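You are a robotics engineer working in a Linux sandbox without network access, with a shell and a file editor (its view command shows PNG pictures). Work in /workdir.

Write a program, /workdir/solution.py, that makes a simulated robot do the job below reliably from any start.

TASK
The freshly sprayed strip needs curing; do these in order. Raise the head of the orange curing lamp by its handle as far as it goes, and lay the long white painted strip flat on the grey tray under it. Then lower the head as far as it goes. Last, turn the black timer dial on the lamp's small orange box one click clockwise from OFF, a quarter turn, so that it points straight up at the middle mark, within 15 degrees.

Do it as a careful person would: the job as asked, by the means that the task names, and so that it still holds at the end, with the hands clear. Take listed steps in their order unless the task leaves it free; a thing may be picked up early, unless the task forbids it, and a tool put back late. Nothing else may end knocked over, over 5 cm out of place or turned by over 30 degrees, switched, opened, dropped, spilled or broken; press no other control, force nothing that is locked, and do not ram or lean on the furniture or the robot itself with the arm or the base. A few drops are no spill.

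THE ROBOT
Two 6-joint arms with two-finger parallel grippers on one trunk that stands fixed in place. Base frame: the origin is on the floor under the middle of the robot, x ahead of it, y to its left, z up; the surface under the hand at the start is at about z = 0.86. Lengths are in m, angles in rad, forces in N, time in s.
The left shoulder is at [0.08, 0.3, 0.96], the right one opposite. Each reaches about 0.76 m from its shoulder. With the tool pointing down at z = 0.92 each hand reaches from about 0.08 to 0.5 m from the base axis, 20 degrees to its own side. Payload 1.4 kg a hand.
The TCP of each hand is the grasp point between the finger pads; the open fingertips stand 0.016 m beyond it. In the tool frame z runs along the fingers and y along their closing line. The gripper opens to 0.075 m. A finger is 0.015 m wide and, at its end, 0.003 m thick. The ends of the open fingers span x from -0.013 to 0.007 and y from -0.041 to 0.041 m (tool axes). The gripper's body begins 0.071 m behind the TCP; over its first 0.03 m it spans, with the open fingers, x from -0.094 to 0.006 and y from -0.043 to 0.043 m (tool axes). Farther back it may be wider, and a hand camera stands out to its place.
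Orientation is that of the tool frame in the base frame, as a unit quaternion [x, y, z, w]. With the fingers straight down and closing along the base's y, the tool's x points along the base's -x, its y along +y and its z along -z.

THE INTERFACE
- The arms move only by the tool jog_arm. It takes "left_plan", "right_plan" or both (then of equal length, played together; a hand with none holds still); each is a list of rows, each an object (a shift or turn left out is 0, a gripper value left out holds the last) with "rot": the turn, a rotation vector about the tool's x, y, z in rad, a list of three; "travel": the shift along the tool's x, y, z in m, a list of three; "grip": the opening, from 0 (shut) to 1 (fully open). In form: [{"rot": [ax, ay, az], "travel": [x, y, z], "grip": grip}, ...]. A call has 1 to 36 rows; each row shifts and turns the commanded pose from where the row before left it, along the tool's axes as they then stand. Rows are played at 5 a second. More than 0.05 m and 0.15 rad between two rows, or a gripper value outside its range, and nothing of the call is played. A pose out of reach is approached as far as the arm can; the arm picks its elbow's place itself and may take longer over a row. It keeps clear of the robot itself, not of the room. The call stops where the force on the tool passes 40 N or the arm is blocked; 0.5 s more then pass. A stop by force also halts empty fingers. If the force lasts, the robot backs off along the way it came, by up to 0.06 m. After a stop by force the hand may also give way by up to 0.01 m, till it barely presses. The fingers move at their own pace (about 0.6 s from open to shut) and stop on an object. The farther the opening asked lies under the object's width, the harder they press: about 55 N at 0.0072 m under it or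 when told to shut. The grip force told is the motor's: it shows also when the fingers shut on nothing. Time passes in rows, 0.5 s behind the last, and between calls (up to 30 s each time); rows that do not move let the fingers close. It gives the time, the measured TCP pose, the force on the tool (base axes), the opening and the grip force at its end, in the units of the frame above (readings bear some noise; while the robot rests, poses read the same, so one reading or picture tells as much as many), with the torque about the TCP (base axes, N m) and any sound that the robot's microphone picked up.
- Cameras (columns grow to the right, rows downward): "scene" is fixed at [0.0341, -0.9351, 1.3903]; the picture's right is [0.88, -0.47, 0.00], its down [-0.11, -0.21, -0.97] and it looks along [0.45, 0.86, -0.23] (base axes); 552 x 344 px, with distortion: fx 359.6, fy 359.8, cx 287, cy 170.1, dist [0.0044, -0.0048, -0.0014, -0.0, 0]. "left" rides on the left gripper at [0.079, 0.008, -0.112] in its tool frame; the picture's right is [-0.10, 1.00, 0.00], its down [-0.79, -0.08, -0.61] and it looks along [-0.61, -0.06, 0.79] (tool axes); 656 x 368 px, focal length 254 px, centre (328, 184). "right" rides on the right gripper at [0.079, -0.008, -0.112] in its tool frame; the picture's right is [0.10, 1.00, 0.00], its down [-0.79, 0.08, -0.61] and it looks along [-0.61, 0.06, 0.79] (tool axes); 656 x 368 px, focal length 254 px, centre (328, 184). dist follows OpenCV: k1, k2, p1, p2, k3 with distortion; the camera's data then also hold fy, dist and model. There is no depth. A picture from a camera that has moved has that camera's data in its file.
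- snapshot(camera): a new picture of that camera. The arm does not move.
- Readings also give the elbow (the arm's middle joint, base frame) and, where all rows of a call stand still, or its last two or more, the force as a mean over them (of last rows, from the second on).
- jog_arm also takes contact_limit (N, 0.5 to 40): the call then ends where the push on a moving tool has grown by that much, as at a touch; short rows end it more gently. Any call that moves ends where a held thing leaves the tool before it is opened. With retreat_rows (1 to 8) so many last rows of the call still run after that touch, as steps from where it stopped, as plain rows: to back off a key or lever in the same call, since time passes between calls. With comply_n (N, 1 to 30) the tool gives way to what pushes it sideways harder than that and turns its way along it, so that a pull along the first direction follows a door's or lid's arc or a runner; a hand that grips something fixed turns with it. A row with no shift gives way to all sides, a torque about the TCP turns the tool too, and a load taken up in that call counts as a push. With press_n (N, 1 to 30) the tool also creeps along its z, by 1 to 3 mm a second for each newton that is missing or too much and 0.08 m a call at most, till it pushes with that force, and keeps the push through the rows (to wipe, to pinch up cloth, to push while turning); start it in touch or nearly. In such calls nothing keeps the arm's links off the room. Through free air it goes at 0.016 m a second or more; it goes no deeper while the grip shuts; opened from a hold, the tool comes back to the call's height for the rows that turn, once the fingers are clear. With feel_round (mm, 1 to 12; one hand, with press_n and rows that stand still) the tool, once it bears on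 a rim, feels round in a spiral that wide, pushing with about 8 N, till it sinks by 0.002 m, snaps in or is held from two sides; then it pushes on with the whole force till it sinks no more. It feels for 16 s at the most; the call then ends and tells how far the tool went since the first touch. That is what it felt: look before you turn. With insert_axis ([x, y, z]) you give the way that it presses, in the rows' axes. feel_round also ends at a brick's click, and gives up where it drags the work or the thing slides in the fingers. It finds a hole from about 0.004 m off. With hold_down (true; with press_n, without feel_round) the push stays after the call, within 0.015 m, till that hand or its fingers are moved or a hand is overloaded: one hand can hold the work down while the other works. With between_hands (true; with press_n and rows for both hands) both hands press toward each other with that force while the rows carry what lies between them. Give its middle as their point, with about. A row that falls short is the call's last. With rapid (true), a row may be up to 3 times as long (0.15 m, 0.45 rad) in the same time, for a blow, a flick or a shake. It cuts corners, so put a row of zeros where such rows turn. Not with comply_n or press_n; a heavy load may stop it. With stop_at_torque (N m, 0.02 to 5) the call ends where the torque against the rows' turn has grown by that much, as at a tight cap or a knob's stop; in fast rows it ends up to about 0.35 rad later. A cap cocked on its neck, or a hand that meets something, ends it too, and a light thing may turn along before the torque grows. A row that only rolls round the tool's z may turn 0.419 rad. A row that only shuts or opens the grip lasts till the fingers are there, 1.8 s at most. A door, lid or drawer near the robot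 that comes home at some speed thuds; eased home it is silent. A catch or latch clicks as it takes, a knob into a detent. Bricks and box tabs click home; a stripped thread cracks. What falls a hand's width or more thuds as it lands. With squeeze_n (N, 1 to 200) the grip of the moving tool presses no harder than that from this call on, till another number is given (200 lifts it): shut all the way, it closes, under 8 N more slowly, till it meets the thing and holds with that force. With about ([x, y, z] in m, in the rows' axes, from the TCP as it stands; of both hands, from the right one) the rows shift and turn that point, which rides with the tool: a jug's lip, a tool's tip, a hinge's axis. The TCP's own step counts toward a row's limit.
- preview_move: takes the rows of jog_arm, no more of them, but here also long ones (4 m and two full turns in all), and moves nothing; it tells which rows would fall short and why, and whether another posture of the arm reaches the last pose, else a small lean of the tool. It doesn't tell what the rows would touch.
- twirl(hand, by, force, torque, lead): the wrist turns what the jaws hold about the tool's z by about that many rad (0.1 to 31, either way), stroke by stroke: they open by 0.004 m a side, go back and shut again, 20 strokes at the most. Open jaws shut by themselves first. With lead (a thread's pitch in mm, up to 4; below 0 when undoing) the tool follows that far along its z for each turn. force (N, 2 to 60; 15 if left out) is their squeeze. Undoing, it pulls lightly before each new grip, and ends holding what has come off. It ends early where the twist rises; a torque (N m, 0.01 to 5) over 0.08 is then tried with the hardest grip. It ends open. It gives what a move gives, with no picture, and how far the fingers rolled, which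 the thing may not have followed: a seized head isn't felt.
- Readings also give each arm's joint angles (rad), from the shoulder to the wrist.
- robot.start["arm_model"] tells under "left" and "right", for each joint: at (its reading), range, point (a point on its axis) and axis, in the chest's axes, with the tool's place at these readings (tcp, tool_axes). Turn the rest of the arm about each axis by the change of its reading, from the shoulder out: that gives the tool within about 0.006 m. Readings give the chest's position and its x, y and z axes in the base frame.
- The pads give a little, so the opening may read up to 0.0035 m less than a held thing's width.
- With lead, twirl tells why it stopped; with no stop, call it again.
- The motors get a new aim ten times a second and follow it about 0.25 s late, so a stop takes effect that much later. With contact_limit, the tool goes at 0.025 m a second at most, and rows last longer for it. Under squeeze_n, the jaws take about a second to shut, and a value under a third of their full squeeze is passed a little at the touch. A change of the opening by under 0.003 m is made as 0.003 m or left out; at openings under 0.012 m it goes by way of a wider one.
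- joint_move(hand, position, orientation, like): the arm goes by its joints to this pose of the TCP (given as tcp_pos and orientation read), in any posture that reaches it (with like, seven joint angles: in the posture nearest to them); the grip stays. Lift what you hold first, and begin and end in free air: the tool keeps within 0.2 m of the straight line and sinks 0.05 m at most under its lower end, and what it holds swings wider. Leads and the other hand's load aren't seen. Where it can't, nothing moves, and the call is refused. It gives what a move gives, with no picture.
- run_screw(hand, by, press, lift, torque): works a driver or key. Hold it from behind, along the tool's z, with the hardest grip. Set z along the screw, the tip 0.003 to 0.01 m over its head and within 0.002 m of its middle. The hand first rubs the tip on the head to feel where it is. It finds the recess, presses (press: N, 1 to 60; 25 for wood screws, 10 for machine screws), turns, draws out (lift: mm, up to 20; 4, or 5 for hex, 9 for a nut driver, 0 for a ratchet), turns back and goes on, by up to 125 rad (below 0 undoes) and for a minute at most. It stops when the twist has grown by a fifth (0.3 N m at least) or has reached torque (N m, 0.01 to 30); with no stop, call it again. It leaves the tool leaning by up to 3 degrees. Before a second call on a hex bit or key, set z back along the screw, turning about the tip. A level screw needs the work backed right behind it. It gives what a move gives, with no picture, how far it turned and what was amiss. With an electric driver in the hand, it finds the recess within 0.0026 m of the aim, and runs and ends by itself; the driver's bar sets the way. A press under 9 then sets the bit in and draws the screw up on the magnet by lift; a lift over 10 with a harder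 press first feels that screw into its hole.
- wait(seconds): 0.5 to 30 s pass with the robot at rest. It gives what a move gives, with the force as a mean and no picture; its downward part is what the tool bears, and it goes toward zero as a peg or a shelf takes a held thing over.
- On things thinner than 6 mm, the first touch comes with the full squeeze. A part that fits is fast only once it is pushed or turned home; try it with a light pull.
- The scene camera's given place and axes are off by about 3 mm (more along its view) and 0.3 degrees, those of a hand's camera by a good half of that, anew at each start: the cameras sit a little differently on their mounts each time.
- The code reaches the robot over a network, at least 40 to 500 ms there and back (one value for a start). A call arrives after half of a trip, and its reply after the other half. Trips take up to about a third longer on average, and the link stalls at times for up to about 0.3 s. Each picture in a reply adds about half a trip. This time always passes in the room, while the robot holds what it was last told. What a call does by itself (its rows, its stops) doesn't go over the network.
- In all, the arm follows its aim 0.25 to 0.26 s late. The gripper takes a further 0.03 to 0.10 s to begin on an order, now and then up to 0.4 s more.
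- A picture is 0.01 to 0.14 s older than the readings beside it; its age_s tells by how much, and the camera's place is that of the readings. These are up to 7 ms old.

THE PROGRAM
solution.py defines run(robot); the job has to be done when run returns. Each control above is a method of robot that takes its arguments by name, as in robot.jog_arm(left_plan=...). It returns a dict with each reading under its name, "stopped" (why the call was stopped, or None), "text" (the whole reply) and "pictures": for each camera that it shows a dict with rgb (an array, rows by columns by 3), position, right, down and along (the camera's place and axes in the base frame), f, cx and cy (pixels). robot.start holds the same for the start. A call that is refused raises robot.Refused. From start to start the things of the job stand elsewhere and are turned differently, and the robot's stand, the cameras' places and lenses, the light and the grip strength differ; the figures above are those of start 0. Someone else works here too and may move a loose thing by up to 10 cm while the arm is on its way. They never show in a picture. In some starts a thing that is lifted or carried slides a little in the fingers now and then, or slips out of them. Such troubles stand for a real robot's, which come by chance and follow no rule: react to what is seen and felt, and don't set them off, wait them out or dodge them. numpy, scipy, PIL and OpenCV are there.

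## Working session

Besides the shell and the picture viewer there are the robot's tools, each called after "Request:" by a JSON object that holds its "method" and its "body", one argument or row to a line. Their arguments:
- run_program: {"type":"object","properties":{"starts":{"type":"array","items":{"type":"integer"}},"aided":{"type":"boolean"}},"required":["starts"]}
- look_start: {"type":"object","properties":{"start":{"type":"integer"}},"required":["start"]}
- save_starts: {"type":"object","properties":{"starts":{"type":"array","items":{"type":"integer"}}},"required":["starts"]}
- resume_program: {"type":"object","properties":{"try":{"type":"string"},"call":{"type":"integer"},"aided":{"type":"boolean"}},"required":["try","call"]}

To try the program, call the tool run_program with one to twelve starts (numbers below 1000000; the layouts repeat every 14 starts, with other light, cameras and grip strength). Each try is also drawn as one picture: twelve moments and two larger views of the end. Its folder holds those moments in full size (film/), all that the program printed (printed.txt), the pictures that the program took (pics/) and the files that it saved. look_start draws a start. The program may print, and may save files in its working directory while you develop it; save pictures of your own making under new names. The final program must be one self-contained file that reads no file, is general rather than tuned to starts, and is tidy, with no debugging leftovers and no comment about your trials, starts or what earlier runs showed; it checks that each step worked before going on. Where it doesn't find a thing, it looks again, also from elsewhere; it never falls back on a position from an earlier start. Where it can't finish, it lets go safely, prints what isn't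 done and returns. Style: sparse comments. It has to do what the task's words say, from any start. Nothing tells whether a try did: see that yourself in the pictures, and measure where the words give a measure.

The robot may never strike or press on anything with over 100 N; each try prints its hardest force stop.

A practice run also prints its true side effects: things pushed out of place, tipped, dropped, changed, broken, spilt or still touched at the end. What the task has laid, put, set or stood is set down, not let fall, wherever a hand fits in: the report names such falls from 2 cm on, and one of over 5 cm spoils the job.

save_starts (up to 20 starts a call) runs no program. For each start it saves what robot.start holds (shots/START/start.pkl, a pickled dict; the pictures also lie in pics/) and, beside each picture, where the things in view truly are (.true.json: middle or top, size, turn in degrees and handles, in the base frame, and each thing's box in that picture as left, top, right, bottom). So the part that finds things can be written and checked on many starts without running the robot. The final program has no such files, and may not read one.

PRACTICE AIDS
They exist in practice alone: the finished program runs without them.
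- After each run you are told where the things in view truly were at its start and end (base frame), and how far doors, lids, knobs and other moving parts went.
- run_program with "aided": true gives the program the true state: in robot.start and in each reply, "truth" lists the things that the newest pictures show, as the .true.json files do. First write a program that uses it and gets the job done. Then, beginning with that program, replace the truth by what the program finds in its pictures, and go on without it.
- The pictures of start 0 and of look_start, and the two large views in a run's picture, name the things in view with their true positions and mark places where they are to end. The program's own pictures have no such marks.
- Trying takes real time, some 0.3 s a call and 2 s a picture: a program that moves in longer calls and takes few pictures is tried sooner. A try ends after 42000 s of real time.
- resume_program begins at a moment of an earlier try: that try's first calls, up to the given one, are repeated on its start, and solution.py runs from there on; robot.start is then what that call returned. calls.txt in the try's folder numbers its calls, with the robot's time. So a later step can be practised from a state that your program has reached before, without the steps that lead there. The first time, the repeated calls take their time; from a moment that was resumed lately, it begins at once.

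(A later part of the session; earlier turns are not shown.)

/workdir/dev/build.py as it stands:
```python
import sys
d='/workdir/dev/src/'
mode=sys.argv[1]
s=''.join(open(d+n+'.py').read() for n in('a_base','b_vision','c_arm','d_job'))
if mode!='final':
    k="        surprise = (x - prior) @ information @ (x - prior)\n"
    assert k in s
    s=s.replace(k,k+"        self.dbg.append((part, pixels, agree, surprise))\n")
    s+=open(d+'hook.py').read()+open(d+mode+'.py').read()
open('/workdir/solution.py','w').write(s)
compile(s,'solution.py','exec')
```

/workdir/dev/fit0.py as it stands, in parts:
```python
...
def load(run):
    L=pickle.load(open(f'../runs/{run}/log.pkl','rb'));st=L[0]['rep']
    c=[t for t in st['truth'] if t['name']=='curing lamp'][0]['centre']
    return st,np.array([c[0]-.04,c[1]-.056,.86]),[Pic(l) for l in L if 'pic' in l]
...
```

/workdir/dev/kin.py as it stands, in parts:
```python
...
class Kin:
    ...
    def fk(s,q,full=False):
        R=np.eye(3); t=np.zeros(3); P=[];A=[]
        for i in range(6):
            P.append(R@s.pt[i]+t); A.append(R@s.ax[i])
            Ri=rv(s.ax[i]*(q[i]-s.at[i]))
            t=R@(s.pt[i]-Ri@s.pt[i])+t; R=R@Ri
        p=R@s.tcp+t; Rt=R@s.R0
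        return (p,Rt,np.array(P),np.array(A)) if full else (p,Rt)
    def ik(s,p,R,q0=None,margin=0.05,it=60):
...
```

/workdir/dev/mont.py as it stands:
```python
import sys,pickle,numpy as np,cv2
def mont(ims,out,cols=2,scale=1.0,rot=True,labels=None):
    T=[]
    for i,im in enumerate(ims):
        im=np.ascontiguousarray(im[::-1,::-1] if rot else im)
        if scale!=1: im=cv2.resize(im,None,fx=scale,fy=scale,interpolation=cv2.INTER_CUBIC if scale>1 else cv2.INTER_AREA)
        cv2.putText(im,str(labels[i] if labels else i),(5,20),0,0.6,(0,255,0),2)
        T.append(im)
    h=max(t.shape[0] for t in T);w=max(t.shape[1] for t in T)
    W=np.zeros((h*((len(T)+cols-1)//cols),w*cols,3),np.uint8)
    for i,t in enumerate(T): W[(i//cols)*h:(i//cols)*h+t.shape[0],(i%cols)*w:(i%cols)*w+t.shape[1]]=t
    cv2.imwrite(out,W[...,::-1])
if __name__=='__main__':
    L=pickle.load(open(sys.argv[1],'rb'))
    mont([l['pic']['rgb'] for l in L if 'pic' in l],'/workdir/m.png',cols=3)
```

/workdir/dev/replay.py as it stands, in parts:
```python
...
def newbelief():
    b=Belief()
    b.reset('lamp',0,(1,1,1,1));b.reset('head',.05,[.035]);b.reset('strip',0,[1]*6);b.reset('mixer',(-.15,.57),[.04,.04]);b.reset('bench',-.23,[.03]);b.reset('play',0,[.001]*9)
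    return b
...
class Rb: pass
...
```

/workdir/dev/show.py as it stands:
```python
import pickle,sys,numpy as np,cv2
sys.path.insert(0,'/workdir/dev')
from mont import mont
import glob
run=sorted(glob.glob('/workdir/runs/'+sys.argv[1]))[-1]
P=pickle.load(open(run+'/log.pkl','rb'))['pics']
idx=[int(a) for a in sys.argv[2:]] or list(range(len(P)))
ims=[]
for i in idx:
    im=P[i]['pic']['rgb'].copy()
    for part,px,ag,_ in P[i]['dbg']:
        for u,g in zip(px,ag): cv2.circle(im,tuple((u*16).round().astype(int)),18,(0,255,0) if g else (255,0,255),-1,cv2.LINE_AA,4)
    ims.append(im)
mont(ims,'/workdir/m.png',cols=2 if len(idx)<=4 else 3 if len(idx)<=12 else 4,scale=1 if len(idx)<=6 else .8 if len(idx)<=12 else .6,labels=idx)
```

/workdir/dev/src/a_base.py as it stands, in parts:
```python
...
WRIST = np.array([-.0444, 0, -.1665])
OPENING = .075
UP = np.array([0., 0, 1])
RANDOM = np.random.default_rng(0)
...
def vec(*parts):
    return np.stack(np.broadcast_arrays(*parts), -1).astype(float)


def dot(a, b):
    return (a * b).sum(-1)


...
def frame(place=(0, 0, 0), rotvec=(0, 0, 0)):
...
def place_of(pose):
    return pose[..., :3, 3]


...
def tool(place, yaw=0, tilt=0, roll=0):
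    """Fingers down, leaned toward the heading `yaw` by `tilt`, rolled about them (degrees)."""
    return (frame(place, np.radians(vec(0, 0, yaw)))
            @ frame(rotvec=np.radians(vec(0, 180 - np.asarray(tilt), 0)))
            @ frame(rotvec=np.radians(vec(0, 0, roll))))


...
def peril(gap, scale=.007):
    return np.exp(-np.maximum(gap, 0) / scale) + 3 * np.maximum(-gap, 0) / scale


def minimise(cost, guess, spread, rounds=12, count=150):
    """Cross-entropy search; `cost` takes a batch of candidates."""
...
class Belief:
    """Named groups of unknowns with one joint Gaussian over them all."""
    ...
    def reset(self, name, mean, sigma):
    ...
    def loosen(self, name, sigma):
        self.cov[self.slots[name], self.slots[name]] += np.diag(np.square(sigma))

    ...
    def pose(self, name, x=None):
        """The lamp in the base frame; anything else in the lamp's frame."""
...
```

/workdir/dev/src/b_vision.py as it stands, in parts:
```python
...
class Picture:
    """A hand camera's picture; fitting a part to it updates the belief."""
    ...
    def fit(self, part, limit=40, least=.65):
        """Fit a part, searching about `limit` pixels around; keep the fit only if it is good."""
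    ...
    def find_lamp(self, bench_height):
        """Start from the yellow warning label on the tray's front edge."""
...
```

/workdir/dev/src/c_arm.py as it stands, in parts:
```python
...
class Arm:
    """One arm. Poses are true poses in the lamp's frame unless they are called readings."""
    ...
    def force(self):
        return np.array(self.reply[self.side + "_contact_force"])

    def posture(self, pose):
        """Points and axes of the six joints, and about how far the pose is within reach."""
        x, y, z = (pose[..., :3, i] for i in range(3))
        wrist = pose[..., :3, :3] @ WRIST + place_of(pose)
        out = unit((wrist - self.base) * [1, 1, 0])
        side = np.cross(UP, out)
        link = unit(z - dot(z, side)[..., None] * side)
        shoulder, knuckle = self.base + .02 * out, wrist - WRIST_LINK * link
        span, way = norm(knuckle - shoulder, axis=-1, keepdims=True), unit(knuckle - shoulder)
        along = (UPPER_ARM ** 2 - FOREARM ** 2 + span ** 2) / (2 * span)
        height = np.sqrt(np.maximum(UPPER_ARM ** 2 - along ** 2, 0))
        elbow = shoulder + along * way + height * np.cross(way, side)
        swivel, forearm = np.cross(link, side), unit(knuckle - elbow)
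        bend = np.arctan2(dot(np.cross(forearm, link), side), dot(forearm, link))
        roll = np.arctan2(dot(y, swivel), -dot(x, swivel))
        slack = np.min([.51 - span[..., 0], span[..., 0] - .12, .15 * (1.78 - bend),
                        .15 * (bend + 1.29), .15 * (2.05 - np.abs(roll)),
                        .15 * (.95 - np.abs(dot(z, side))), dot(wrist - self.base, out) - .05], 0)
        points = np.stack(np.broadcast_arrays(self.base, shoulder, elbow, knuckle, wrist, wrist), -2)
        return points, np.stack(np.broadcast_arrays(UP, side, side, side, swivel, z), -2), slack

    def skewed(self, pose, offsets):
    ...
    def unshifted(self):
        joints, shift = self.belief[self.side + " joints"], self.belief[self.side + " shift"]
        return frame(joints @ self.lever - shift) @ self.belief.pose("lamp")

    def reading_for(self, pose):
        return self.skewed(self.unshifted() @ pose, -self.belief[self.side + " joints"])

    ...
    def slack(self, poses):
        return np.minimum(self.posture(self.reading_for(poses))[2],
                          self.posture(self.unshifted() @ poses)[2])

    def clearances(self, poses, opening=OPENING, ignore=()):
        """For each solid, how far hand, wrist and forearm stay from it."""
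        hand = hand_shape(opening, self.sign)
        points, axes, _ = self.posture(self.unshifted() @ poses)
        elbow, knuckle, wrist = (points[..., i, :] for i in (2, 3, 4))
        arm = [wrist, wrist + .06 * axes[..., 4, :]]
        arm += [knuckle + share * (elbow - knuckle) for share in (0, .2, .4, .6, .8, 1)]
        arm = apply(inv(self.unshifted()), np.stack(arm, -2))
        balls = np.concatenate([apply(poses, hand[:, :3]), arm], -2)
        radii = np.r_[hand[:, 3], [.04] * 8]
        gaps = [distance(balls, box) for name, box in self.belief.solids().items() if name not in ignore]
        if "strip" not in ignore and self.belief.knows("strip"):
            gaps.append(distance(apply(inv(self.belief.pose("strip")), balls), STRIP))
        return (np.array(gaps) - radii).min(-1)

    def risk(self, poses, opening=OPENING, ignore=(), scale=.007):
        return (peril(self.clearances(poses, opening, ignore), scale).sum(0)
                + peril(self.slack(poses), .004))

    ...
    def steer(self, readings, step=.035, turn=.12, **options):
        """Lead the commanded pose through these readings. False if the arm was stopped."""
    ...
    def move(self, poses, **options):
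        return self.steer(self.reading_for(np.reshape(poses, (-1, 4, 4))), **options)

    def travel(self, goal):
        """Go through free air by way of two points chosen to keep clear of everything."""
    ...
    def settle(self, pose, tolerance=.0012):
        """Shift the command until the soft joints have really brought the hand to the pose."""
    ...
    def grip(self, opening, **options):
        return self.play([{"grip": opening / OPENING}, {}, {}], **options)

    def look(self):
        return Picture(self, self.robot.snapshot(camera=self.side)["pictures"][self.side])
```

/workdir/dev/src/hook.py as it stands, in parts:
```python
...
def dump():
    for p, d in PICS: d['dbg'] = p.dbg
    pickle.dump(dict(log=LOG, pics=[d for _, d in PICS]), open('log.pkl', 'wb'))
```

```bash
cd /workdir; head -90 runs/005_start9/printed.txt | cut -c1-200 | grep -v '^left_\|^chest'; python3 dev/show.py 005*
```

```text
    pic 0 fingers OK q0.83 n54 s4 [ 1.8 -0.5  2. ] []
  l t2.8 n10 at [ 290.4  249.7 1076.5] lag [-1.5 -0.8 -2.6] [ 0.   0.5 -0.1] F [-0.3  0.9 -2.8] w75.0  
    pic 1 fingers OK q0.93 n54 s7 [-3.   1.3  1.7] []
  r t5.6 n10 at [ 293.  -250.5 1074.4] lag [ 1.1  0.  -4.7] [0.  0.6 0.4] F [-0.9 -1.5 -1.4] w75.0  
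    pic 2 lamp OK q0.96 n230 s1 [ 597.9 -178.7  860.6] [-1.6]
    pic 2 bench OK q1.00 n52 s0 [-239.7] []
  r t9.3 n7 at [-260.4   -1.1  319.8] lag [-0.4 -1.1 -0.2] [-0.   0.4  0.1] F [ 0.9 -0.3  0.1] w75.0  
    pic 3 lamp OK q0.90 n119 s8 [ 589.4 -163.   861.6] [1.6]
    pic 3 head OK q0.95 n64 s1 [54.9] []
  r t14.5 n16 at [-176.7    0.5  343. ] lag [-1.7  0.5  2.9] [-0.2  0.1  0.3] F [ 0.8 -1.4  2.4] w75.0  
    pic 4 lamp OK q0.74 n101 s7 [ 590.6 -167.2  860.1] [1.1]
    pic 4 head OK q0.93 n44 s7 [54.6] []
  r t16.3 n2 at [-155.     0.9  331.7] lag [-1.5  1.5 -5.8] [-0.2  0.8  0.4] F [-2.7 -1.  -4. ] w75.0  
  r t17.3 n2 at [-155.    -0.2  344.5] lag [-1.7  1.2 -1.7] [0.2 0.2 0.3] F [-2.2  0.1 -2.7] w75.0  
  r t18.3 n2 at [-155.3    0.4  344.1] lag [-2.2  1.5  2. ] [ 0.3 -0.5  0.2] F [-0.7 -0.3  1. ] w75.0  
  r t19.4 n2 at [-154.5    0.   341.8] lag [-1.6  1.5  3.4] [ 0.4 -0.5  0.1] F [ 0.1  0.8 -0.1] w75.0  
  r t20.4 n2 at [-154.5   -0.1  341.5] lag [-1.1  1.4  4.5] [ 0.4 -0.5  0. ] F [-0.1  0.6  2.2] w75.0  
  r t21.4 n2 at [-154.6    0.1  338.5] lag [-0.6  1.5  2.5] [ 0.2 -0.2 -0. ] F [-0.1  0.3 -0.5] w75.0  
  r t22.9 n4 at [-117.9    2.7  336.8] lag [-2.8  2.7 -3.6] [-0.2  0.4 -0. ] F [-2.1  0.8 -1. ] w75.0  
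  r t23.9 n2 at [-115.1   -1.2  341.7] lag [-3.   1.5 -2.2] [-0.2  0.1 -0.2] F [-2.9  0.1 -0.9] w75.0  
  r t25.8 n3 at [-114.7   -0.7  340.5] lag [-2.5  2.  -3.4] [-0.4  0.6  0.2] F [-1.2  0.6  0.2] w13.7  
time_s: 25.8
right_tcp_pos: [0.464, -0.1738, 1.218]
right_orientation: [0.504, 0.471, 0.531, 0.492]
right_contact_force: [-1.2, 0.6, 0.2]
right_mean force: [-2.25, 0.15, -1.27]
right_wrist_torque: [0.06, -0.19, -0.07]
right_grip_width: 0.0137
right_gripper_force: 51.6
right_joint angles: [0.33, -0.365, 0.0, 2.19, -0.305, 1.897, 1.627]
right_elbow: [-0.0099, -0.3239, 1.2071]
right joints allow a turn about the tool's z of: [0.349, -3.665]
  r t26.8 n2 at [-114.6   -0.6  341.1] lag [ -2.    2.2 -12.8] [-0.5  1.9  0.3] F [-4.3 -1.  -4.2] w13.7  
[0.0552] [0.21, -0.33, 0.04]
  r t27.8 n2 at [-114.4   -0.9  341.1] lag [ -1.3   2.1 -22.8] [-0.5  3.6  0.3] F [-4.9 -1.9 -3.7] w13.7  
[0.0552] [0.36, -0.31, 0.04]
  r t28.9 n2 at [-114.    -0.9  341.5] lag [ -0.4   2.2 -32.4] [-0.7  5.4  0.3] F [-6.  -1.1 -5.8] w13.7  
[0.0552] [0.44, -0.19, 0.07]
  r t29.9 n2 at [-113.6   -0.8  342. ] lag [  0.5   2.5 -42. ] [-0.8  7.4  0.4] F [-7.2 -2.4 -7.1] w13.7  
[0.0552] [0.63, -0.26, 0.1]
  r t30.9 n2 at [-113.7    0.3  342.3] lag [  0.9   3.8 -51.7] [-1.   9.1  0.4] F [-6.  -2.4 -7.9] w14.0  
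[0.0552] [0.75, -0.27, 0.06]
  r t32.0 n2 at [-113.2   -0.2  342.8] lag [  1.9   3.4 -61.3] [-1.1 11.   0.4] F [-8.7 -2.6 -9.2] w14.0  
[0.0552] [0.85, -0.23, -0.03]
  r t33.0 n2 at [-113.    -0.3  342.8] lag [  2.6   3.5 -71.4] [-1.3 12.7  0.3] F [-8.6 -2.2 -9.9] w14.0  
[0.0552] [0.99, -0.22, 0.01]
  r t34.1 n2 at [-112.6   -0.5  343.4] lag [  3.5   3.4 -80.9] [-1.6 14.7  0.3] F [ -9.5  -2.7 -11.8] w14.0  
[0.0552] [1.14, -0.23, -0.06]
  r t35.1 n2 at [-112.3   -0.3  343.6] lag [  4.3   3.8 -90.9] [-1.7 16.6  0.2] F [-10.3  -1.8 -13.6] w14.0  
[0.0552] [1.23, -0.2, -0.16]
  r t36.2 n2 at [-112.3   -0.   344. ] lag [   4.8    4.2 -100.6] [-2.2 18.4  0.2] F [ -8.   -2.5 -14.5] w14.0  
[0.0552] [1.28, -0.26, -0.26]
  r t37.7 n2 at [-113.     0.2  340.7] lag [   4.8    4.6 -114.2] [-1.1 21.3  0. ] F [0.1 0.3 0.1] w13.7 stopped in row 2 (right hand): the arm was blocked; the commanded pose is now the measured one 
[0.0552] [0.3, 0.14, -0.17]
time_s: 37.7
right_tcp_pos: [0.4713, -0.1712, 1.2172]
right_orientation: [0.589, 0.554, 0.428, 0.404]
right_contact_force: [0.1, 0.3, 0.1]
right_wrist_torque: [0.3, 0.14, -0.17]
right_grip_width: 0.0137
right_gripper_force: 52.0
right_joint angles: [0.325, -0.25, 0.0, 1.766, 0.382, 1.881, 1.733]
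right_elbow: [0.0171, -0.3141, 1.216]
right joints allow a turn about the tool's z of: [0.349, -3.84]
stops so far: 1
stopped in row 2 (right hand): the arm was blocked; the commanded pose is now the measured one
  r t38.8 n2 at [-112.9    0.3  340.6] lag [ 0.1  0.1 -0.1] [ 0.  0. -0.] F [-0.7  0.5 -0.6] w13.7  
  r t39.8 n2 at [-112.9    0.3  340.6] lag [ 0.1  0.1 -0.1] [ 0.  0. -0.] F [-0.2  0.3  0.1] w13.7  
  r t41.5 n3 at [-112.4   -0.   341.1] lag [ 0.5 -0.2  0.5] [-1.6 -0.6  0.5] F [ 0.1  0.  -1.1] w75.0  
```

View /workdir/runs/005_start9/film.png

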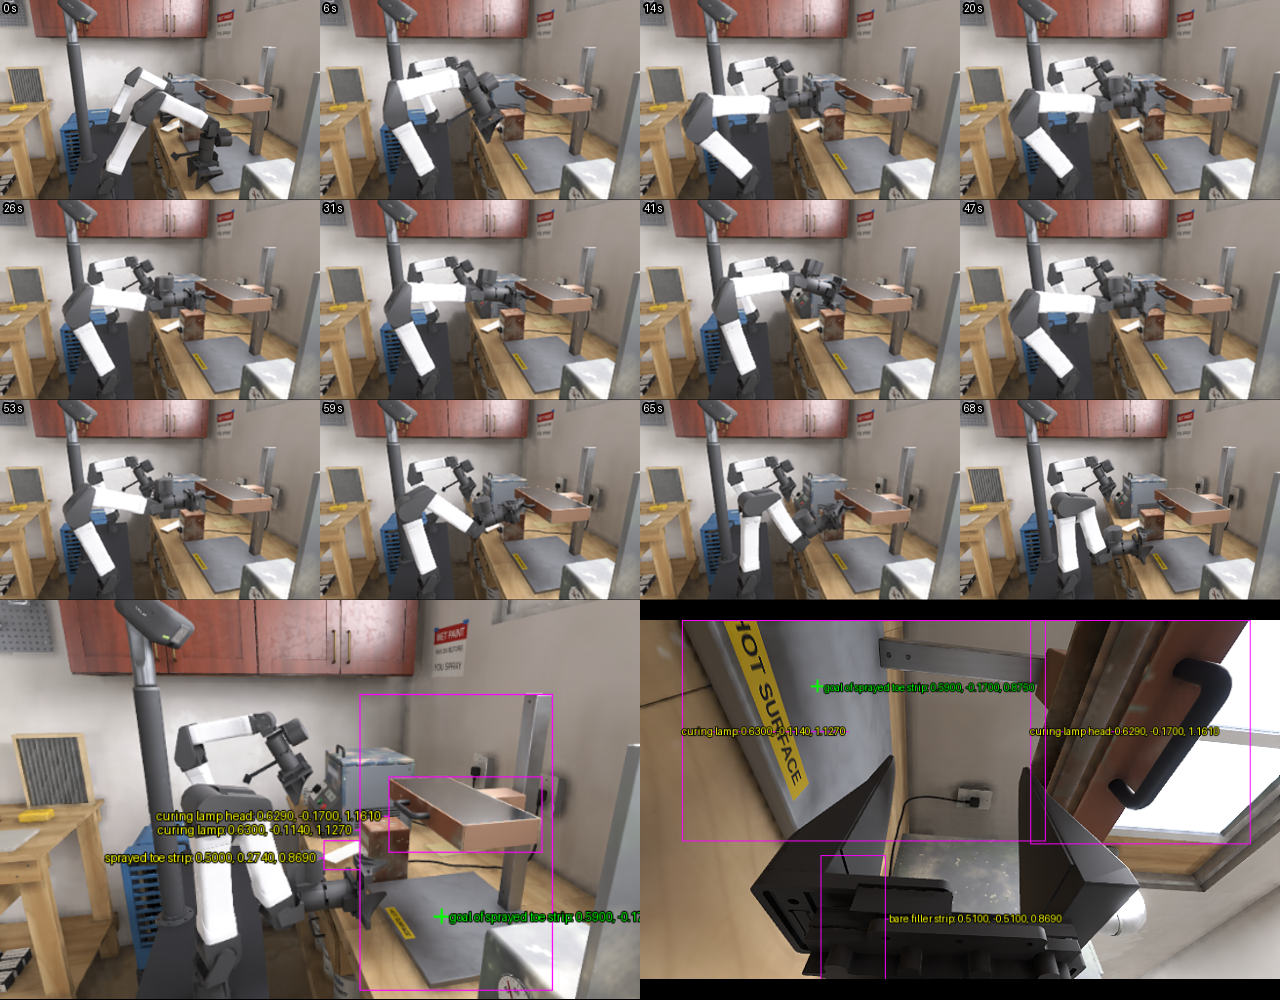

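```bash
cd /workdir/dev; cat > stiff.py <<'E'
import pickle,sys,glob,numpy as np
from kin import *
np.set_printoptions(precision=3,suppress=True,linewidth=200)
run=sorted(glob.glob('../runs/'+sys.argv[1]))[-1]
L=pickle.load(open(run+'/log.pkl','rb'))['log'];st=pickle.load(open('../shots/9/start.pkl','rb'));K=Kin(st,'right')
for l in L:
    if l['side']!='right':continue
    r=l['rep'];q=np.array(r['right_joint angles'])[[0,1,3,4,5,6]];p,R,P,A=K.fk(q,True)
    qa,e=K.ik(l['aim'][:3,3],l['aim'][:3,:3],q,margin=0,it=200)
    J=np.vstack([np.cross(A,p-P).T,A.T]);tau=-J.T@np.r_[r['right_contact_force'],r['right_wrist_torque']]
    h=[t['now'] for t in r.get('truth',[]) if 'head' in t['name']]
    print(r['time_s'],'dq',qa-q,'tau',tau.round(2),'e%.3f'%e,h,'B' if r['stopped'] else '')
E
python3 stiff.py 005*
```

```text
5.6 dq [ 0.007 -0.006 -0.012  0.011  0.007  0.008] tau [ 0.28 -0.11 -0.55 -0.35 -0.18  0.07] e0.000 [0.055] 
9.3 dq [ 0.007  0.001  0.003 -0.005  0.01   0.003] tau [ 0.2  -0.16 -0.03  0.01 -0.08  0.05] e0.000 [0.055] 
14.5 dq [-0.001  0.004  0.01  -0.014  0.005  0.002] tau [ 0.52  0.72  1.11  0.51 -0.2  -0.05] e0.000 [0.055] 
16.3 dq [-0.004  0.005 -0.011 -0.008  0.002  0.001] tau [ 0.03 -0.74 -1.93 -0.94 -0.06  0.18] e0.000 [0.055] 
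17.3 dq [-0.004  0.005 -0.006 -0.002  0.001 -0.004] tau [-0.28 -0.43 -1.24 -0.59  0.08  0.07] e0.000 [0.055] 
18.3 dq [-0.006  0.005 -0.004  0.006 -0.003 -0.003] tau [-0.01  0.53  0.49  0.22  0.01 -0.06] e0.000 [0.055] 
19.4 dq [-0.007  0.003 -0.     0.009 -0.005 -0.001] tau [-0.25 -0.09 -0.01  0.02  0.1  -0.03] e0.000 [0.055] 
20.4 dq [-0.007  0.001  0.006  0.006 -0.007 -0.001] tau [-0.2   0.77  1.09  0.54  0.08 -0.08] e0.000 [0.055] 
21.4 dq [-0.007 -0.001  0.003  0.005 -0.007 -0.002] tau [-0.08 -0.2  -0.26 -0.13  0.01  0.  ] e0.000 [0.055] 
22.9 dq [-0.012  0.008 -0.01  -0.005 -0.013  0.001] tau [-0.57 -0.06 -0.57 -0.31  0.2   0.05] e0.000 [0.055] 
23.9 dq [-0.01   0.01  -0.013  0.002 -0.013  0.002] tau [-0.36  0.32 -0.43 -0.19  0.1   0.03] e0.000 [0.055] 
25.8 dq [-0.007  0.007 -0.007 -0.011 -0.004  0.002] tau [-0.32  0.52  0.31  0.26  0.08 -0.07] e0.000 [0.0551] 
26.8 dq [-0.007  0.007 -0.023 -0.018 -0.002 -0.002] tau [-0.18 -0.18 -1.66 -0.61  0.06 -0.03] e0.000 [0.0552] 
27.8 dq [-0.005  0.005 -0.031 -0.042  0.001 -0.011] tau [ 0.11  0.27 -1.37 -0.49 -0.05 -0.2 ] e0.000 [0.0552] 
28.9 dq [-0.005  0.003 -0.038 -0.065  0.001 -0.019] tau [-0.38 -0.47 -2.49 -1.14  0.17 -0.18] e0.000 [0.0552] 
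29.9 dq [-0.005 -0.001 -0.039 -0.099  0.001 -0.03 ] tau [-0.04 -0.47 -2.99 -1.41  0.07 -0.29] e0.000 [0.0552] 
30.9 dq [-0.007 -0.002 -0.046 -0.12   0.001 -0.037] tau [ 0.15 -1.04 -3.34 -1.58  0.01 -0.37] e0.000 [0.0552] 
32.0 dq [-0.005 -0.004 -0.055 -0.141  0.003 -0.044] tau [-0.02 -0.9  -3.95 -2.02  0.05 -0.4 ] e0.000 [0.0552] 
33.0 dq [-0.003 -0.007 -0.06  -0.166  0.005 -0.051] tau [-0.21 -1.21 -4.24 -2.21  0.2  -0.49] e0.000 [0.0552] 
34.1 dq [-0.003 -0.013 -0.064 -0.194  0.006 -0.058] tau [-0.05 -1.68 -5.09 -2.72  0.16 -0.54] e0.000 [0.0552] 
35.1 dq [-0.002 -0.017 -0.068 -0.217  0.008 -0.065] tau [-0.42 -2.3  -5.93 -3.23  0.31 -0.55] e0.000 [0.0552] 
36.2 dq [-0.003 -0.021 -0.075 -0.238  0.008 -0.066] tau [ 0.26 -3.11 -6.26 -3.31  0.05 -0.6 ] e0.000 [0.0552] 
37.7 dq [-0.002 -0.026 -0.086 -0.277  0.012 -0.103] tau [ 0.06 -0.04  0.01  0.   -0.01 -0.34] e0.000 [0.0552] B
38.8 dq [ 0.001  0.001 -0.003  0.004  0.002  0.001] tau [-0.13 -0.12 -0.28 -0.18  0.06 -0.3 ] e0.000 [0.0552] 
39.8 dq [ 0.001  0.001 -0.003  0.004  0.002  0.001] tau [-0.02  0.15  0.14  0.11  0.03 -0.34] e0.000 [0.0553] 
41.5 dq [ 0.     0.001 -0.003  0.012 -0.     0.031] tau [ 0.03 -0.53 -0.57 -0.3  -0.02  0.05] e0.000 [0.0553] 
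42.7 dq [ 0.008 -0.005 -0.     0.034  0.006  0.044] tau [ 0.45  0.39  1.3   0.86 -0.19 -0.15] e0.000 [0.0553] 
45.3 dq [ 0.011 -0.005  0.007  0.014  0.021  0.029] tau [ 0.01 -0.13  0.4   0.17  0.01 -0.01] e0.000 [0.0553] 
46.3 dq [0.013 0.003 0.004 0.015 0.025 0.028] tau [-0.32  0.53  0.63  0.27  0.13 -0.05] e0.000 [0.0553] 
47.4 dq [ 0.016  0.002 -0.002  0.026  0.03   0.031] tau [-0.06  0.59  0.39  0.18  0.02 -0.03] e0.000 [0.0553] 
48.8 dq [ 0.007  0.002 -0.009  0.014  0.018  0.028] tau [ 0.12 -0.38 -1.49 -0.71 -0.09  0.06] e0.000 [0.0553] 
49.9 dq [ 0.01   0.002 -0.009  0.022  0.025  0.039] tau [-0.22  0.57 -0.57 -0.27  0.04  0.11] e0.000 [0.0553] 
51.5 dq [ 0.009 -0.    -0.006  0.01   0.023  0.034] tau [ 0.16  1.32  0.25  0.29 -0.04 -0.18] e0.000 [0.0554] 
52.8 dq [0.01  0.004 0.023 0.026 0.025 0.041] tau [-0.35  0.99  1.56  0.67  0.19 -0.03] e0.000 [0.0554] 
54.0 dq [0.017 0.006 0.037 0.08  0.036 0.056] tau [-0.26  1.85  2.87  1.26  0.13  0.12] e0.000 [0.0555] 
55.3 dq [0.017 0.008 0.052 0.124 0.041 0.068] tau [-0.28  1.69  3.91  1.52  0.25  0.28] e0.000 [0.0555] 
56.5 dq [0.021 0.011 0.068 0.153 0.046 0.075] tau [-0.25  1.99  4.93  1.75  0.2   0.36] e0.000 [0.0595] 
57.7 dq [0.019 0.019 0.066 0.16  0.046 0.077] tau [-0.47  2.35  4.59  1.73  0.37  0.4 ] e0.000 [0.0766] 
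59.0 dq [0.024 0.025 0.065 0.169 0.056 0.079] tau [-0.65  2.81  4.81  1.9   0.45  0.4 ] e0.000 [0.0924] 
60.2 dq [0.026 0.032 0.075 0.191 0.062 0.086] tau [-0.58  4.03  5.62  2.35  0.51  0.43] e0.000 [0.1] 
61.5 dq [0.03  0.043 0.092 0.222 0.07  0.093] tau [-0.22  4.11  6.65  2.37  0.42  0.54] e0.000 [0.1] 
62.7 dq [0.033 0.052 0.11  0.257 0.081 0.096] tau [-1.03  5.47  7.82  2.93  0.69  0.49] e0.000 [0.1] 
63.9 dq [0.033 0.068 0.133 0.271 0.083 0.096] tau [-0.49  5.98  8.95  2.71  0.48  0.7 ] e0.000 [0.1] 
65.0 dq [0.033 0.068 0.133 0.271 0.083 0.096] tau [-0.25  6.67  9.6   3.12  0.39  0.66] e0.000 [0.1] 
66.6 dq [ 0.033 -0.016  0.019  0.025  0.051  0.027] tau [-0.04 -0.84 -0.58 -0.48  0.04  0.05] e0.000 [0.1] 
67.8 dq [ 0.056 -0.027  0.019  0.012  0.064  0.027] tau [ 0.33 -0.62  0.22 -0.37 -0.11  0.03] e0.000 [0.1] 
```

```bash
cd /workdir/dev; cat > lever.py <<'E'
from replay import *
rb=Rb();rb.start=pickle.load(open('../shots/9/start.pkl','rb'));b=newbelief();b.reset('mixer',(-.177,.59),[.001]*2);b.reset('bench',-.24,[.001])
A={s:Arm(rb,s,b) for s in('left','right')}
for s in A: b.reset(s+' joints',0,[.01]*6)
KP=np.array([80,80,80,10,10,10.])
al,be,y=[g.ravel() for g in np.meshgrid(np.arange(0,181,5),np.arange(-80,81,5),[-.035,0,.035])]
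for side in('right','left'):
  a=A[side]
  for X,Y in[(.59,-.17),(.59,-.22),(.64,-.22),(.69,-.17),(.69,-.22)]:
    b.reset('lamp',(X,Y,.86,0),[.001]*4)
    for roll in(90,-90):
        cap=np.full(len(al),99.);cl=cap.copy();sl=cap.copy()
        for slide in(.055,0):
            b.reset('head',slide,[.001])
            T=tool(vec(-.115,y,.395-slide),0,al,roll)@frame(rotvec=np.radians(vec(0,be,0)))
            Tb=a.unshifted()@T;P,Ax,s=a.posture(Tb)
            lev=np.cross(Ax,place_of(Tb)[:,None]-P)[...,2]
            cap=np.minimum(cap,(.25*KP/np.maximum(np.abs(lev),1e-4)).min(1))
            cl=np.minimum(cl,a.clearances(T,.04,('handle',)).min(0));sl=np.minimum(sl,s)
        ok=(cl>.004)&(sl>.01);i=np.argmax(cap*ok)
        if ok.any():print(side,X,Y,roll,'cap %.0f'%cap[i],'pitch',al[i],'swing',be[i],'y',y[i],'z',T[i,:3,2],'lev',lev[i]*100,'cl %.3f sl %.3f'%(cl[i],sl[i]))
E
python3 lever.py
```

```text
right 0.59 -0.17 90 cap 24 pitch 125 swing 45 y -0.035 z [0.58 0.71 0.41] lev [  0.   -37.5  -34.57 -10.24 -10.44   3.64] cl 0.008 sl 0.013
right 0.59 -0.17 -90 cap 26 pitch 75 swing 20 y 0.035 z [ 0.91 -0.34 -0.24] lev [  0.   -39.46 -31.93  -9.54  -8.24  -4.29] cl 0.015 sl 0.012
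right 0.59 -0.22 90 cap 26 pitch 70 swing 45 y -0.035 z [ 0.66  0.71 -0.24] lev [  0.   -36.26 -32.89  -9.73   8.25   4.17] cl 0.015 sl 0.012
right 0.59 -0.22 -90 cap 26 pitch 75 swing 25 y 0.035 z [ 0.88 -0.42 -0.23] lev [  0.   -37.72 -32.55  -9.69  -7.98  -4.29] cl 0.015 sl 0.012
right 0.64 -0.22 90 cap 26 pitch 65 swing 45 y -0.035 z [ 0.64  0.71 -0.3 ] lev [  0.   -41.71 -31.32  -9.78   9.3    4.02] cl 0.013 sl 0.015
right 0.64 -0.22 -90 cap 26 pitch 70 swing 35 y -0.035 z [ 0.77 -0.57 -0.28] lev [  0.   -41.71 -31.37  -9.78  -8.85  -4.17] cl 0.014 sl 0.014
right 0.69 -0.17 90 cap 23 pitch 125 swing 45 y -0.035 z [0.58 0.71 0.41] lev [  0.   -47.95 -35.86 -10.92  -9.99   3.64] cl 0.008 sl 0.027
right 0.69 -0.17 -90 cap 27 pitch 110 swing 30 y 0.0 z [ 0.81 -0.5   0.3 ] lev [  0.   -48.5  -34.45  -9.28   9.42  -4.17] cl 0.014 sl 0.014
right 0.69 -0.22 90 cap 24 pitch 120 swing 45 y -0.035 z [0.61 0.71 0.35] lev [  0.   -47.06 -34.63  -9.58 -10.26   3.85] cl 0.010 sl 0.018
right 0.69 -0.22 -90 cap 27 pitch 110 swing 40 y -0.035 z [ 0.72 -0.64  0.26] lev [  0.   -46.92 -34.18  -9.     9.14  -4.17] cl 0.015 sl 0.011
left 0.59 -0.17 90 cap 21 pitch 105 swing -5 y 0.035 z [ 0.96 -0.09  0.26] lev [ -0.   -55.98 -36.75 -11.84  -6.89   4.29] cl 0.016 sl 0.013
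left 0.59 -0.17 -90 cap 19 pitch 115 swing -10 y 0.0 z [0.89 0.17 0.42] lev [ -0.   -59.36 -38.43 -13.23 -10.48  -4.02] cl 0.013 sl 0.013
left 0.59 -0.22 90 cap 16 pitch 110 swing -20 y 0.035 z [ 0.88 -0.34  0.32] lev [ -0.   -60.37 -40.79 -15.76  -5.49   4.17] cl 0.015 sl 0.013
left 0.59 -0.22 -90 cap 17 pitch 120 swing -5 y 0.035 z [0.86 0.09 0.5 ] lev [ -0.   -60.83 -39.56 -14.37  -9.03  -3.85] cl 0.012 sl 0.020
left 0.64 -0.22 90 cap 13 pitch 115 swing -30 y 0.035 z [ 0.78 -0.5   0.37] lev [ -0.   -64.47 -44.29 -19.22  -3.78   4.02] cl 0.014 sl 0.016
left 0.64 -0.22 -90 cap 15 pitch 155 swing 35 y 0.035 z [ 0.35 -0.57  0.74] lev [ -0.   -64.8  -42.1  -16.9    5.36  -1.88] cl 0.007 sl 0.011
left 0.69 -0.17 90 cap 13 pitch 120 swing -25 y 0.035 z [ 0.78 -0.42  0.45] lev [ -0.   -64.81 -43.78 -18.63  -4.2    3.85] cl 0.012 sl 0.012
left 0.69 -0.17 -90 cap 15 pitch 130 swing 0 y 0.035 z [0.77 0.   0.64] lev [ -0.   -65.13 -42.09 -16.89  -4.54  -3.4 ] cl 0.011 sl 0.010
```

```bash
cd /workdir/dev/src; python3 - <<'E'
s=open('c_arm.py').read()
s=s.replace(".15 * (.95 - np.abs(dot(z, side)))",".15 * (np.arccos(np.abs(dot(z, side))) - .15)")
s=s.replace('''    def clearances(''','''    def give(self, readings):
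        """How far each joint yields for each newton that the hand pushes upward with."""
        points, axes, _ = self.posture(readings)
        return np.cross(axes, place_of(readings)[..., None, :] - points)[..., 2] / STIFFNESS

    def straining(self, poses, force):
        """The command under which the hand, held at these poses, pushes upward with this force."""
        readings = self.reading_for(poses)
        return self.skewed(readings, force * self.give(readings))

    def clearances(''')
open('c_arm.py','w').write(s)
s=open('a_base.py').read()
s=s.replace("OPENING = .075\n","STIFFNESS = np.array([80, 80, 80, 10, 10, 10])\nOPENING = .075\n")
open('a_base.py','w').write(s)
E
cat > x1.py <<'E'
def run(robot):
    b=Belief()
    b.reset('lamp',0,(1,1,1,1));b.reset('head',.05,[.035]);b.reset('strip',0,[1]*6);b.reset('mixer',(-.15,.57),[.04,.04]);b.reset('bench',-.23,[.03]);b.reset('play',0,[.001]*9)
    L,R=Arm(robot,'left',b),Arm(robot,'right',b)
    try:
        for a in (L,R):
            Picture(a,robot.start['pictures'][a.side]).fit('fingers')
            up=frame((0,0,.03))@a.aim;back=frame((-.08,0,.04))@a.aim
            a.steer([up,back,tool((.29,a.sign*.25,1.08),0,30)])
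        p=R.look();p.find_lamp(.86);p.fit('bench')
        R.travel(tool((-.26,0,.32),0,60));p=R.look();p.fit('lamp');p.fit('head')
        def hold(v,dx=0,dz=0): return tool(vec(-.115+dx,v[...,0],.395-b['head'][0]+dz),v[...,1],90,-90)
        def cost(v):
            T=hold(v);top=hold(v,0,b['head'][0])
            return (100*np.abs(R.give(R.reading_for(T))).max(-1)+R.risk(T,.04,('handle',),.005)+peril(R.slack(top),.004)+peril(R.slack(hold(v,-.05)),.004)
                +peril(R.posture(R.straining(top,30))[2],.004)+peril(.035-np.abs(v[...,0]),.003))
        v=minimise(cost,[0,-30],[.02,15]);print(v*[1000,1],R.give(R.reading_for(hold(v)))*1000,R.slack(hold(v))*1000,R.clearances(hold(v),.04)*1000)
        R.grip(.045)
        R.travel(hold(v,-.06));p=R.look();p.fit('lamp');p.fit('head')
        R.settle(hold(v,-.035),.003);R.move(hold(v),step=.015);R.settle(hold(v),.003)
        R.grip(0)
        z0=R.pose()[2,3];F=6;last=0
        for i in range(22):
            dz=R.pose()[2,3]-z0
            if dz-last<.003: F+=2
            last=dz
            ok=R.steer([R.straining(hold(v,0,dz+.005),F)],step=.011)
            print('F',F,[t['now'] for t in R.reply.get('truth',[]) if 'head' in t['name']],R.reply['right_wrist_torque'])
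            if not ok: break
        R.move(hold(v,0,dz))
        R.grip(.045)
        R.move(hold(v,-.06,dz))
        b.loosen('head',[.04]);p=R.look();p.fit('lamp');p.fit('head')
    finally: dump()
E
python3 ../build.py x1
```

```text
(no output)
```

Request:
{"method": "run_program", "body": {
  "starts": [9],
  "aided": true
}}

```text
start 9: the program ran to its end; ended at 50 s after 38 calls; force stops 1, the hardest at 40 N; side effects: none; picture: runs/006_start9/film.png
truly, at the start (base frame, m): curing lamp head middle [0.629, -0.17, 1.206], slid to 0.055 (shut 0.0, open 0.1); sprayed toe strip middle [0.5, 0.274, 0.869], turned 35.0 degrees; curing tray top [0.59, -0.17, 0.875], turned -90.0 degrees; curing timer middle [0.459, 0.087, 0.92], turned to -0.0 degrees (shut 0.0, open 180.0); bare filler strip middle [0.51, -0.51, 0.869], turned -180.0 degrees; standoff drawer middle [0.523, -0.45, 0.674], slid to 0.0 (shut 0.0, open 0.32); brush drawer middle [0.523, 0.15, 0.674], slid to 0.0 (shut 0.0, open 0.32); curing lamp middle [0.63, -0.114, 1.127], turned -90.0 degrees; paint mixer middle [0.59, 0.57, 0.995], turned -90.0 degrees; paint mixer lid middle [0.628, 0.57, 1.14], turned to -0.0 degrees (shut 0.0, open 100.0)
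truly, at the end (base frame, m): curing lamp head middle [0.629, -0.17, 1.261], slid to 0.0 (shut 0.0, open 0.1); sprayed toe strip middle [0.5, 0.274, 0.869], turned 35.0 degrees; curing tray top [0.59, -0.17, 0.875], turned -90.0 degrees; curing timer middle [0.459, 0.087, 0.92], turned to 0.0 degrees (shut 0.0, open 180.0); curing lamp middle [0.63, -0.114, 1.127], turned -90.0 degrees
truly, parts that move: curing lamp head slides from 0 (shut) to 100 (open) mm: 55 at the start, 0 to 55.8 on the way, 0 at the end; curing timer turns from 0 (shut) to 180 (open) degrees: -0 at the start, -0 to -0 on the way, 0 at the end; standoff drawer slides from 0 (shut) to 320 (open) mm: 0 at the start, 0 to 0 on the way, 0 at the end; brush drawer slides from 0 (shut) to 320 (open) mm: 0 at the start, 0 to 0 on the way, 0 at the end; paint mixer lid turns from 0 (shut) to 100 (open) degrees: -0 at the start, -0 to -0 on the way, -0 at the end
-0.01, 0.21]
  r t33.5 n2 at [-115.9  -12.5  347.9] lag [ 28.3  25.3 -96. ] [-9.8 15.  -0.6] F [ -1.1  -1.3 -23.8] w13.7  
F 24 [0.0556] [0.18, 0.13, 0.2]
  r t34.6 n2 at [-115.9  -12.7  348.4] lag [  31.8   28.1 -103.7] [-10.6  16.3  -0.6] F [ -2.9  -3.1 -27.2] w13.7  
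F 26 [0.0556] [0.18, 0.07, 0.22]
  r t35.6 n2 at [-115.7  -13.   349.1] lag [  35.7   30.8 -110.9] [-11.4  17.4  -0.7] F [ -0.9   0.  -28.9] w13.7  
F 28 [0.0555] [0.19, 0.02, 0.15]
  r t36.7 n2 at [-115.7  -13.3  350.1] lag [  39.5   33.8 -117.6] [-12.2  18.7  -0.7] F [ -0.2   0.5 -28.8] w13.7  
F 30 [0.0548] [0.16, 0.16, 0.17]
  r t37.7 n2 at [-115.8  -14.1  354.7] lag [  43.6   36.4 -121.3] [-12.9  19.6  -0.8] F [ -0.4   0.8 -30.5] w13.7  
F 32 [0.0505] [0.13, 0.18, 0.11]
  r t38.8 n2 at [-116.   -13.4  359.9] lag [  44.3   37.9 -120.5] [-12.8  19.3  -0.7] F [  0.7   0.1 -30.8] w13.7  
F 32 [0.045] [0.1, 0.17, 0.24]
  r t39.8 n2 at [-116.3  -13.7  366.4] lag [  45.1   38.6 -119. ] [-12.9  19.4  -0.8] F [  0.2  -0.6 -30.4] w13.7  
F 32 [0.0389] [0.12, 0.12, 0.26]
  r t40.9 n2 at [-116.4  -13.6  372.5] lag [  46.3   39.8 -119.3] [-12.9  19.2  -0.9] F [  0.8   0.7 -30.4] w13.7  
F 32 [0.0326] [0.14, 0.11, 0.02]
  r t41.9 n2 at [-116.3  -14.5  379.1] lag [  47.7   40.  -118.5] [-12.9  19.2  -0.9] F [  1.5   0.9 -29.4] w13.7  
F 32 [0.0259] [0.1, 0.11, 0.02]
  r t43.0 n2 at [-116.7  -14.5  385.8] lag [  48.7   41.2 -117.9] [-12.8  19.2  -0.7] F [  0.9   0.7 -30.7] w13.7  
F 32 [0.0191] [0.07, 0.07, 0.0]
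  r t44.0 n2 at [-116.7  -14.5  392.8] lag [  50.1   42.3 -117.3] [-12.8  19.1  -0.7] F [  0.7   0.2 -30.8] w13.7  
F 32 [0.012] [0.12, 0.1, 0.01]
  r t45.0 n2 at [-116.8  -14.6  401.2] lag [  51.4   43.5 -115.4] [-12.7  18.9  -0.5] F [  0.   -0.6 -30.8] w13.7  
F 32 [0.0036] [0.09, 0.06, -0.03]
  r t46.1 n2 at [-115.2  -13.8  397.9] lag [  54.8   45.8 -126.2] [-13.3  20.3   0.1] F [ 0.3 -0.2 -0.1] w13.7 stopped in row 2 (right hand): the force on the tool passed its limit at 40 N (the readings are from after the stop); the commanded pose is now the measured one 
F 32 [0.0] [0.04, 0.03, 0.25]
  r t47.1 n2 at [-115.3  -13.   397.4] lag [-0.3  0.3 -2.9] [-0.1  0.3  0.1] F [-4.2 -2.  -4.1] w13.7  
  r t48.6 n3 at [-115.7  -13.3  400. ] lag [-0.8 -0.1 -0.4] [-0.6  0.2 -0.2] F [-2.5 -2.5 -3.2] w44.8  
  r t49.8 n3 at [-173.8  -11.9  405.2] lag [1.  1.3 4.6] [ 0.  -0.6 -0.2] F [3.  1.6 2.2] w44.8  
    pic 5 lamp OK q0.87 n113 s3 [ 588.9 -169.   858.4] [0.7]
    pic 5 head OK q0.96 n28 s2 [-1.1] []
```

```bash
cd /workdir/dev; python3 stiff.py 006* | tail -32; head -24 ../runs/006*/printed.txt; python3 show.py 006* 3 4 5
```

```text
9.1 dq [ 0.005  0.001 -0.    -0.013  0.006  0.001] tau [ 0.36 -0.2  -0.76 -0.61 -0.12  0.12] e0.000 [0.055] 
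12.4 dq [ 0.005  0.001  0.002 -0.013  0.006  0.003] tau [ 0.48 -0.09 -0.32 -0.28 -0.23  0.11] e0.000 [0.055] 
16.4 dq [0.002 0.005 0.002 0.023 0.004 0.014] tau [0.37 0.55 0.54 0.09 0.02 0.11] e0.000 [0.055] 
18.1 dq [-0.006  0.004 -0.009 -0.    -0.006 -0.004] tau [ 0.6   0.22 -0.62 -0.11 -0.57 -0.07] e0.000 [0.055] 
19.2 dq [-0.005  0.002 -0.009  0.003 -0.002  0.002] tau [ 0.06  0.06 -0.3  -0.04 -0.28 -0.05] e0.000 [0.055] 
20.6 dq [-0.005  0.013 -0.013  0.004  0.     0.001] tau [ 0.62  0.03 -0.91 -0.18 -0.72 -0.13] e0.000 [0.055] 
21.6 dq [-0.004  0.011 -0.003 -0.013 -0.001 -0.008] tau [ 0.57  0.47 -0.5  -0.08 -0.67 -0.08] e0.000 [0.055] 
23.5 dq [-0.004  0.009 -0.001 -0.01   0.001 -0.007] tau [-0.09  0.18 -0.18 -0.05 -0.15  0.02] e0.000 [0.0558] 
25.2 dq [-0.003 -0.04  -0.039 -0.055 -0.008 -0.036] tau [-0.28 -2.52 -2.12 -0.45  0.12 -0.38] e0.000 [0.0558] 
26.2 dq [-0.003 -0.048 -0.055 -0.068 -0.008 -0.046] tau [-0.48 -3.83 -3.1  -0.71  0.32 -0.52] e0.000 [0.0558] 
27.3 dq [-0.001 -0.057 -0.064 -0.082 -0.01  -0.054] tau [-0.09 -4.22 -4.41 -0.96 -0.36 -0.76] e0.000 [0.0558] 
28.3 dq [-0.001 -0.066 -0.07  -0.105 -0.011 -0.065] tau [ 0.12 -5.38 -5.67 -1.32 -0.36 -0.86] e0.000 [0.0558] 
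29.4 dq [-0.001 -0.073 -0.08  -0.12  -0.013 -0.074] tau [ 0.4  -5.73 -6.12 -1.44 -0.56 -0.87] e0.000 [0.0558] 
30.4 dq [-0.001 -0.082 -0.088 -0.139 -0.017 -0.084] tau [ 0.39 -6.66 -6.69 -1.55 -0.34 -1.02] e0.000 [0.0558] 
31.4 dq [-0.001 -0.091 -0.095 -0.163 -0.018 -0.096] tau [ 0.5  -7.12 -7.71 -1.8  -0.67 -1.16] e0.000 [0.0557] 
32.5 dq [-0.003 -0.1   -0.103 -0.177 -0.022 -0.102] tau [ 1.6  -7.   -8.61 -1.99 -1.45 -1.31] e0.000 [0.0557] 
33.5 dq [-0.003 -0.107 -0.113 -0.19  -0.024 -0.109] tau [ 0.19 -8.1  -8.   -1.98 -0.3  -1.12] e0.000 [0.0556] 
34.6 dq [-0.003 -0.116 -0.123 -0.206 -0.025 -0.117] tau [ 0.68 -8.64 -9.12 -2.22 -0.74 -1.29] e0.000 [0.0556] 
35.6 dq [-0.001 -0.125 -0.131 -0.221 -0.025 -0.124] tau [ -0.25 -10.1   -9.62  -2.33  -0.21  -1.41] e0.000 [0.0555] 
36.7 dq [-0.001 -0.134 -0.14  -0.235 -0.027 -0.132] tau [ -0.39 -10.41  -9.7   -2.45  -0.06  -1.31] e0.000 [0.0548] 
37.7 dq [ 0.001 -0.142 -0.143 -0.244 -0.028 -0.13 ] tau [ -0.48 -11.06 -10.31  -2.62  -0.2   -1.35] e0.000 [0.0505] 
38.8 dq [-0.001 -0.142 -0.145 -0.235 -0.028 -0.123] tau [ -0.2  -11.28 -10.42  -2.66  -0.06  -1.35] e0.000 [0.045] 
39.8 dq [-0.001 -0.142 -0.143 -0.231 -0.03  -0.121] tau [  0.   -10.86 -10.23  -2.56  -0.21  -1.37] e0.000 [0.0389] 
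40.9 dq [-0.001 -0.141 -0.146 -0.226 -0.03  -0.12 ] tau [ -0.21 -11.19 -10.22  -2.54  -0.24  -1.39] e0.000 [0.0326] 
41.9 dq [ 0.001 -0.14  -0.145 -0.228 -0.03  -0.12 ] tau [ -0.21 -11.04  -9.92  -2.49  -0.11  -1.32] e0.000 [0.0259] 
43.0 dq [ 0.001 -0.139 -0.145 -0.228 -0.028 -0.12 ] tau [ -0.18 -11.34 -10.34  -2.59  -0.24  -1.37] e0.000 [0.0191] 
44.0 dq [ 0.001 -0.136 -0.147 -0.227 -0.026 -0.12 ] tau [ -0.01 -11.23 -10.35  -2.6   -0.34  -1.4 ] e0.000 [0.012] 
45.0 dq [ 0.001 -0.132 -0.148 -0.229 -0.021 -0.118] tau [  0.27 -10.9  -10.29  -2.61  -0.56  -1.39] e0.000 [0.0036] 
46.1 dq [ 0.001 -0.132 -0.168 -0.268 -0.012 -0.154] tau [-0.14 -0.06 -0.03 -0.01  0.26 -0.03] e0.000 [0.0] B
47.1 dq [-0.001  0.002 -0.01  -0.002  0.003 -0.006] tau [ 0.2  -0.12 -1.19 -0.33 -0.67 -0.19] e0.000 [0.0] 
48.6 dq [-0.001  0.002 -0.01   0.012 -0.001  0.014] tau [ 0.65 -0.14 -0.98 -0.31 -0.58 -0.08] e0.000 [0.0] 
49.8 dq [-0.    -0.01   0.008  0.049 -0.003  0.04 ] tau [-0.24 -0.34  0.54  0.11  0.64  0.09] e0.000 [0.0] 
    pic 0 fingers OK q0.83 n54 s4 [ 1.8 -0.5  2. ] []
  l t2.8 n10 at [ 291.1  249.3 1077. ] lag [-0.8 -1.2 -2.1] [ 0.1  0.3 -0.2] F [2.  0.2 1.2] w75.0  
    pic 1 fingers OK q0.93 n54 s7 [-3.   1.3  1.7] []
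  r t5.5 n10 at [ 292.9 -250.3 1074.9] lag [ 1.   0.2 -4.1] [-0.   0.1  0.1] F [-0.9 -1.6 -4.3] w75.0  
    pic 2 lamp OK q0.95 n233 s1 [ 598.2 -178.3  860.3] [-1.5]
    pic 2 bench OK q1.00 n52 s0 [-239.7] []
  r t9.1 n7 at [-261.7   -2.3  318.6] lag [-1.6 -2.2 -1.5] [-0.3  0.6  0. ] F [-0.6 -1.7 -1.8] w75.0  
    pic 3 lamp OK q0.87 n126 s8 [ 590.  -164.6  860.8] [1.3]
    pic 3 head OK q0.98 n63 s2 [54.9] []
[-13.3 -31.3] [ 0.  -4.5 -4.2 -8.6  0.8 -4.4] 26.55809671889991 [294.1 280.1 263.1 158.6 255.2  20.1   9.  477.9 466.6 445.8]
  r t12.4 n3 at [-259.5   -5.4  316.8] lag [-1.6 -2.2 -1.4] [-0.3  0.5  0. ] F [ 0.5 -1.6 -0.7] w45.1  
  r t16.4 n15 at [-175.   -14.1  343.9] lag [-0.  -0.9  3.8] [ 0.5 -0.6  0.1] F [ 0.7 -0.9  1.8] w45.1  
    pic 4 lamp OK q0.85 n103 s17 [ 588.5 -169.5  856.9] [0.8]
    pic 4 head OK q0.97 n32 s5 [54.5] []
  r t18.1 n2 at [-152.5  -11.8  334.5] lag [-2.5  0.5 -2.2] [-0.1  0.2 -0.1] F [-2.2 -2.3 -1.7] w45.1  
  r t19.2 n2 at [-148.8  -12.7  340.7] lag [-1.3  1.1 -2. ] [-0.2  0.3  0.3] F [-1.4 -0.5 -0.9] w45.1  
  r t20.6 n4 at [-118.6  -13.5  341.6] lag [-3.6 -0.4  1.1] [ 0.1 -0.2  0.3] F [-3.  -2.3 -2.6] w45.1  
  r t21.6 n2 at [-114.3  -12.6  340.3] lag [-2.8  0.3  0.9] [0.2 0.1 0.2] F [-3.1 -2.3 -1.4] w45.1  
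  r t23.5 n3 at [-113.9  -12.6  341.3] lag [-2.4  0.3  1.9] [ 0.3 -0.1  0.2] F [-1.5 -0.4 -0.4] w13.7  
  r t25.2 n5 at [-115.1  -11.8  343.8] lag [  6.8   7.3 -33.1] [-3.2  4.8 -0.2] F [ 0.5  0.8 -6.7] w13.7  
F 8 [0.0558] [0.02, -0.13, 0.02]
  r t26.2 n2 at [-115.2  -12.5  344.3] lag [  9.    8.5 -42.9] [-4.   6.1 -0.3] F [ 1.3  1.4 -9.6] w13.7  
F 10 [0.0558] [0.06, -0.08, 0.07]
  r t27.3 n2 at [-115.1  -12.7  344.7] lag [ 11.4  10.3 -50.8] [-4.9  7.3 -0.4] F [ -2.1  -0.6 -13.6] w13.7  
```

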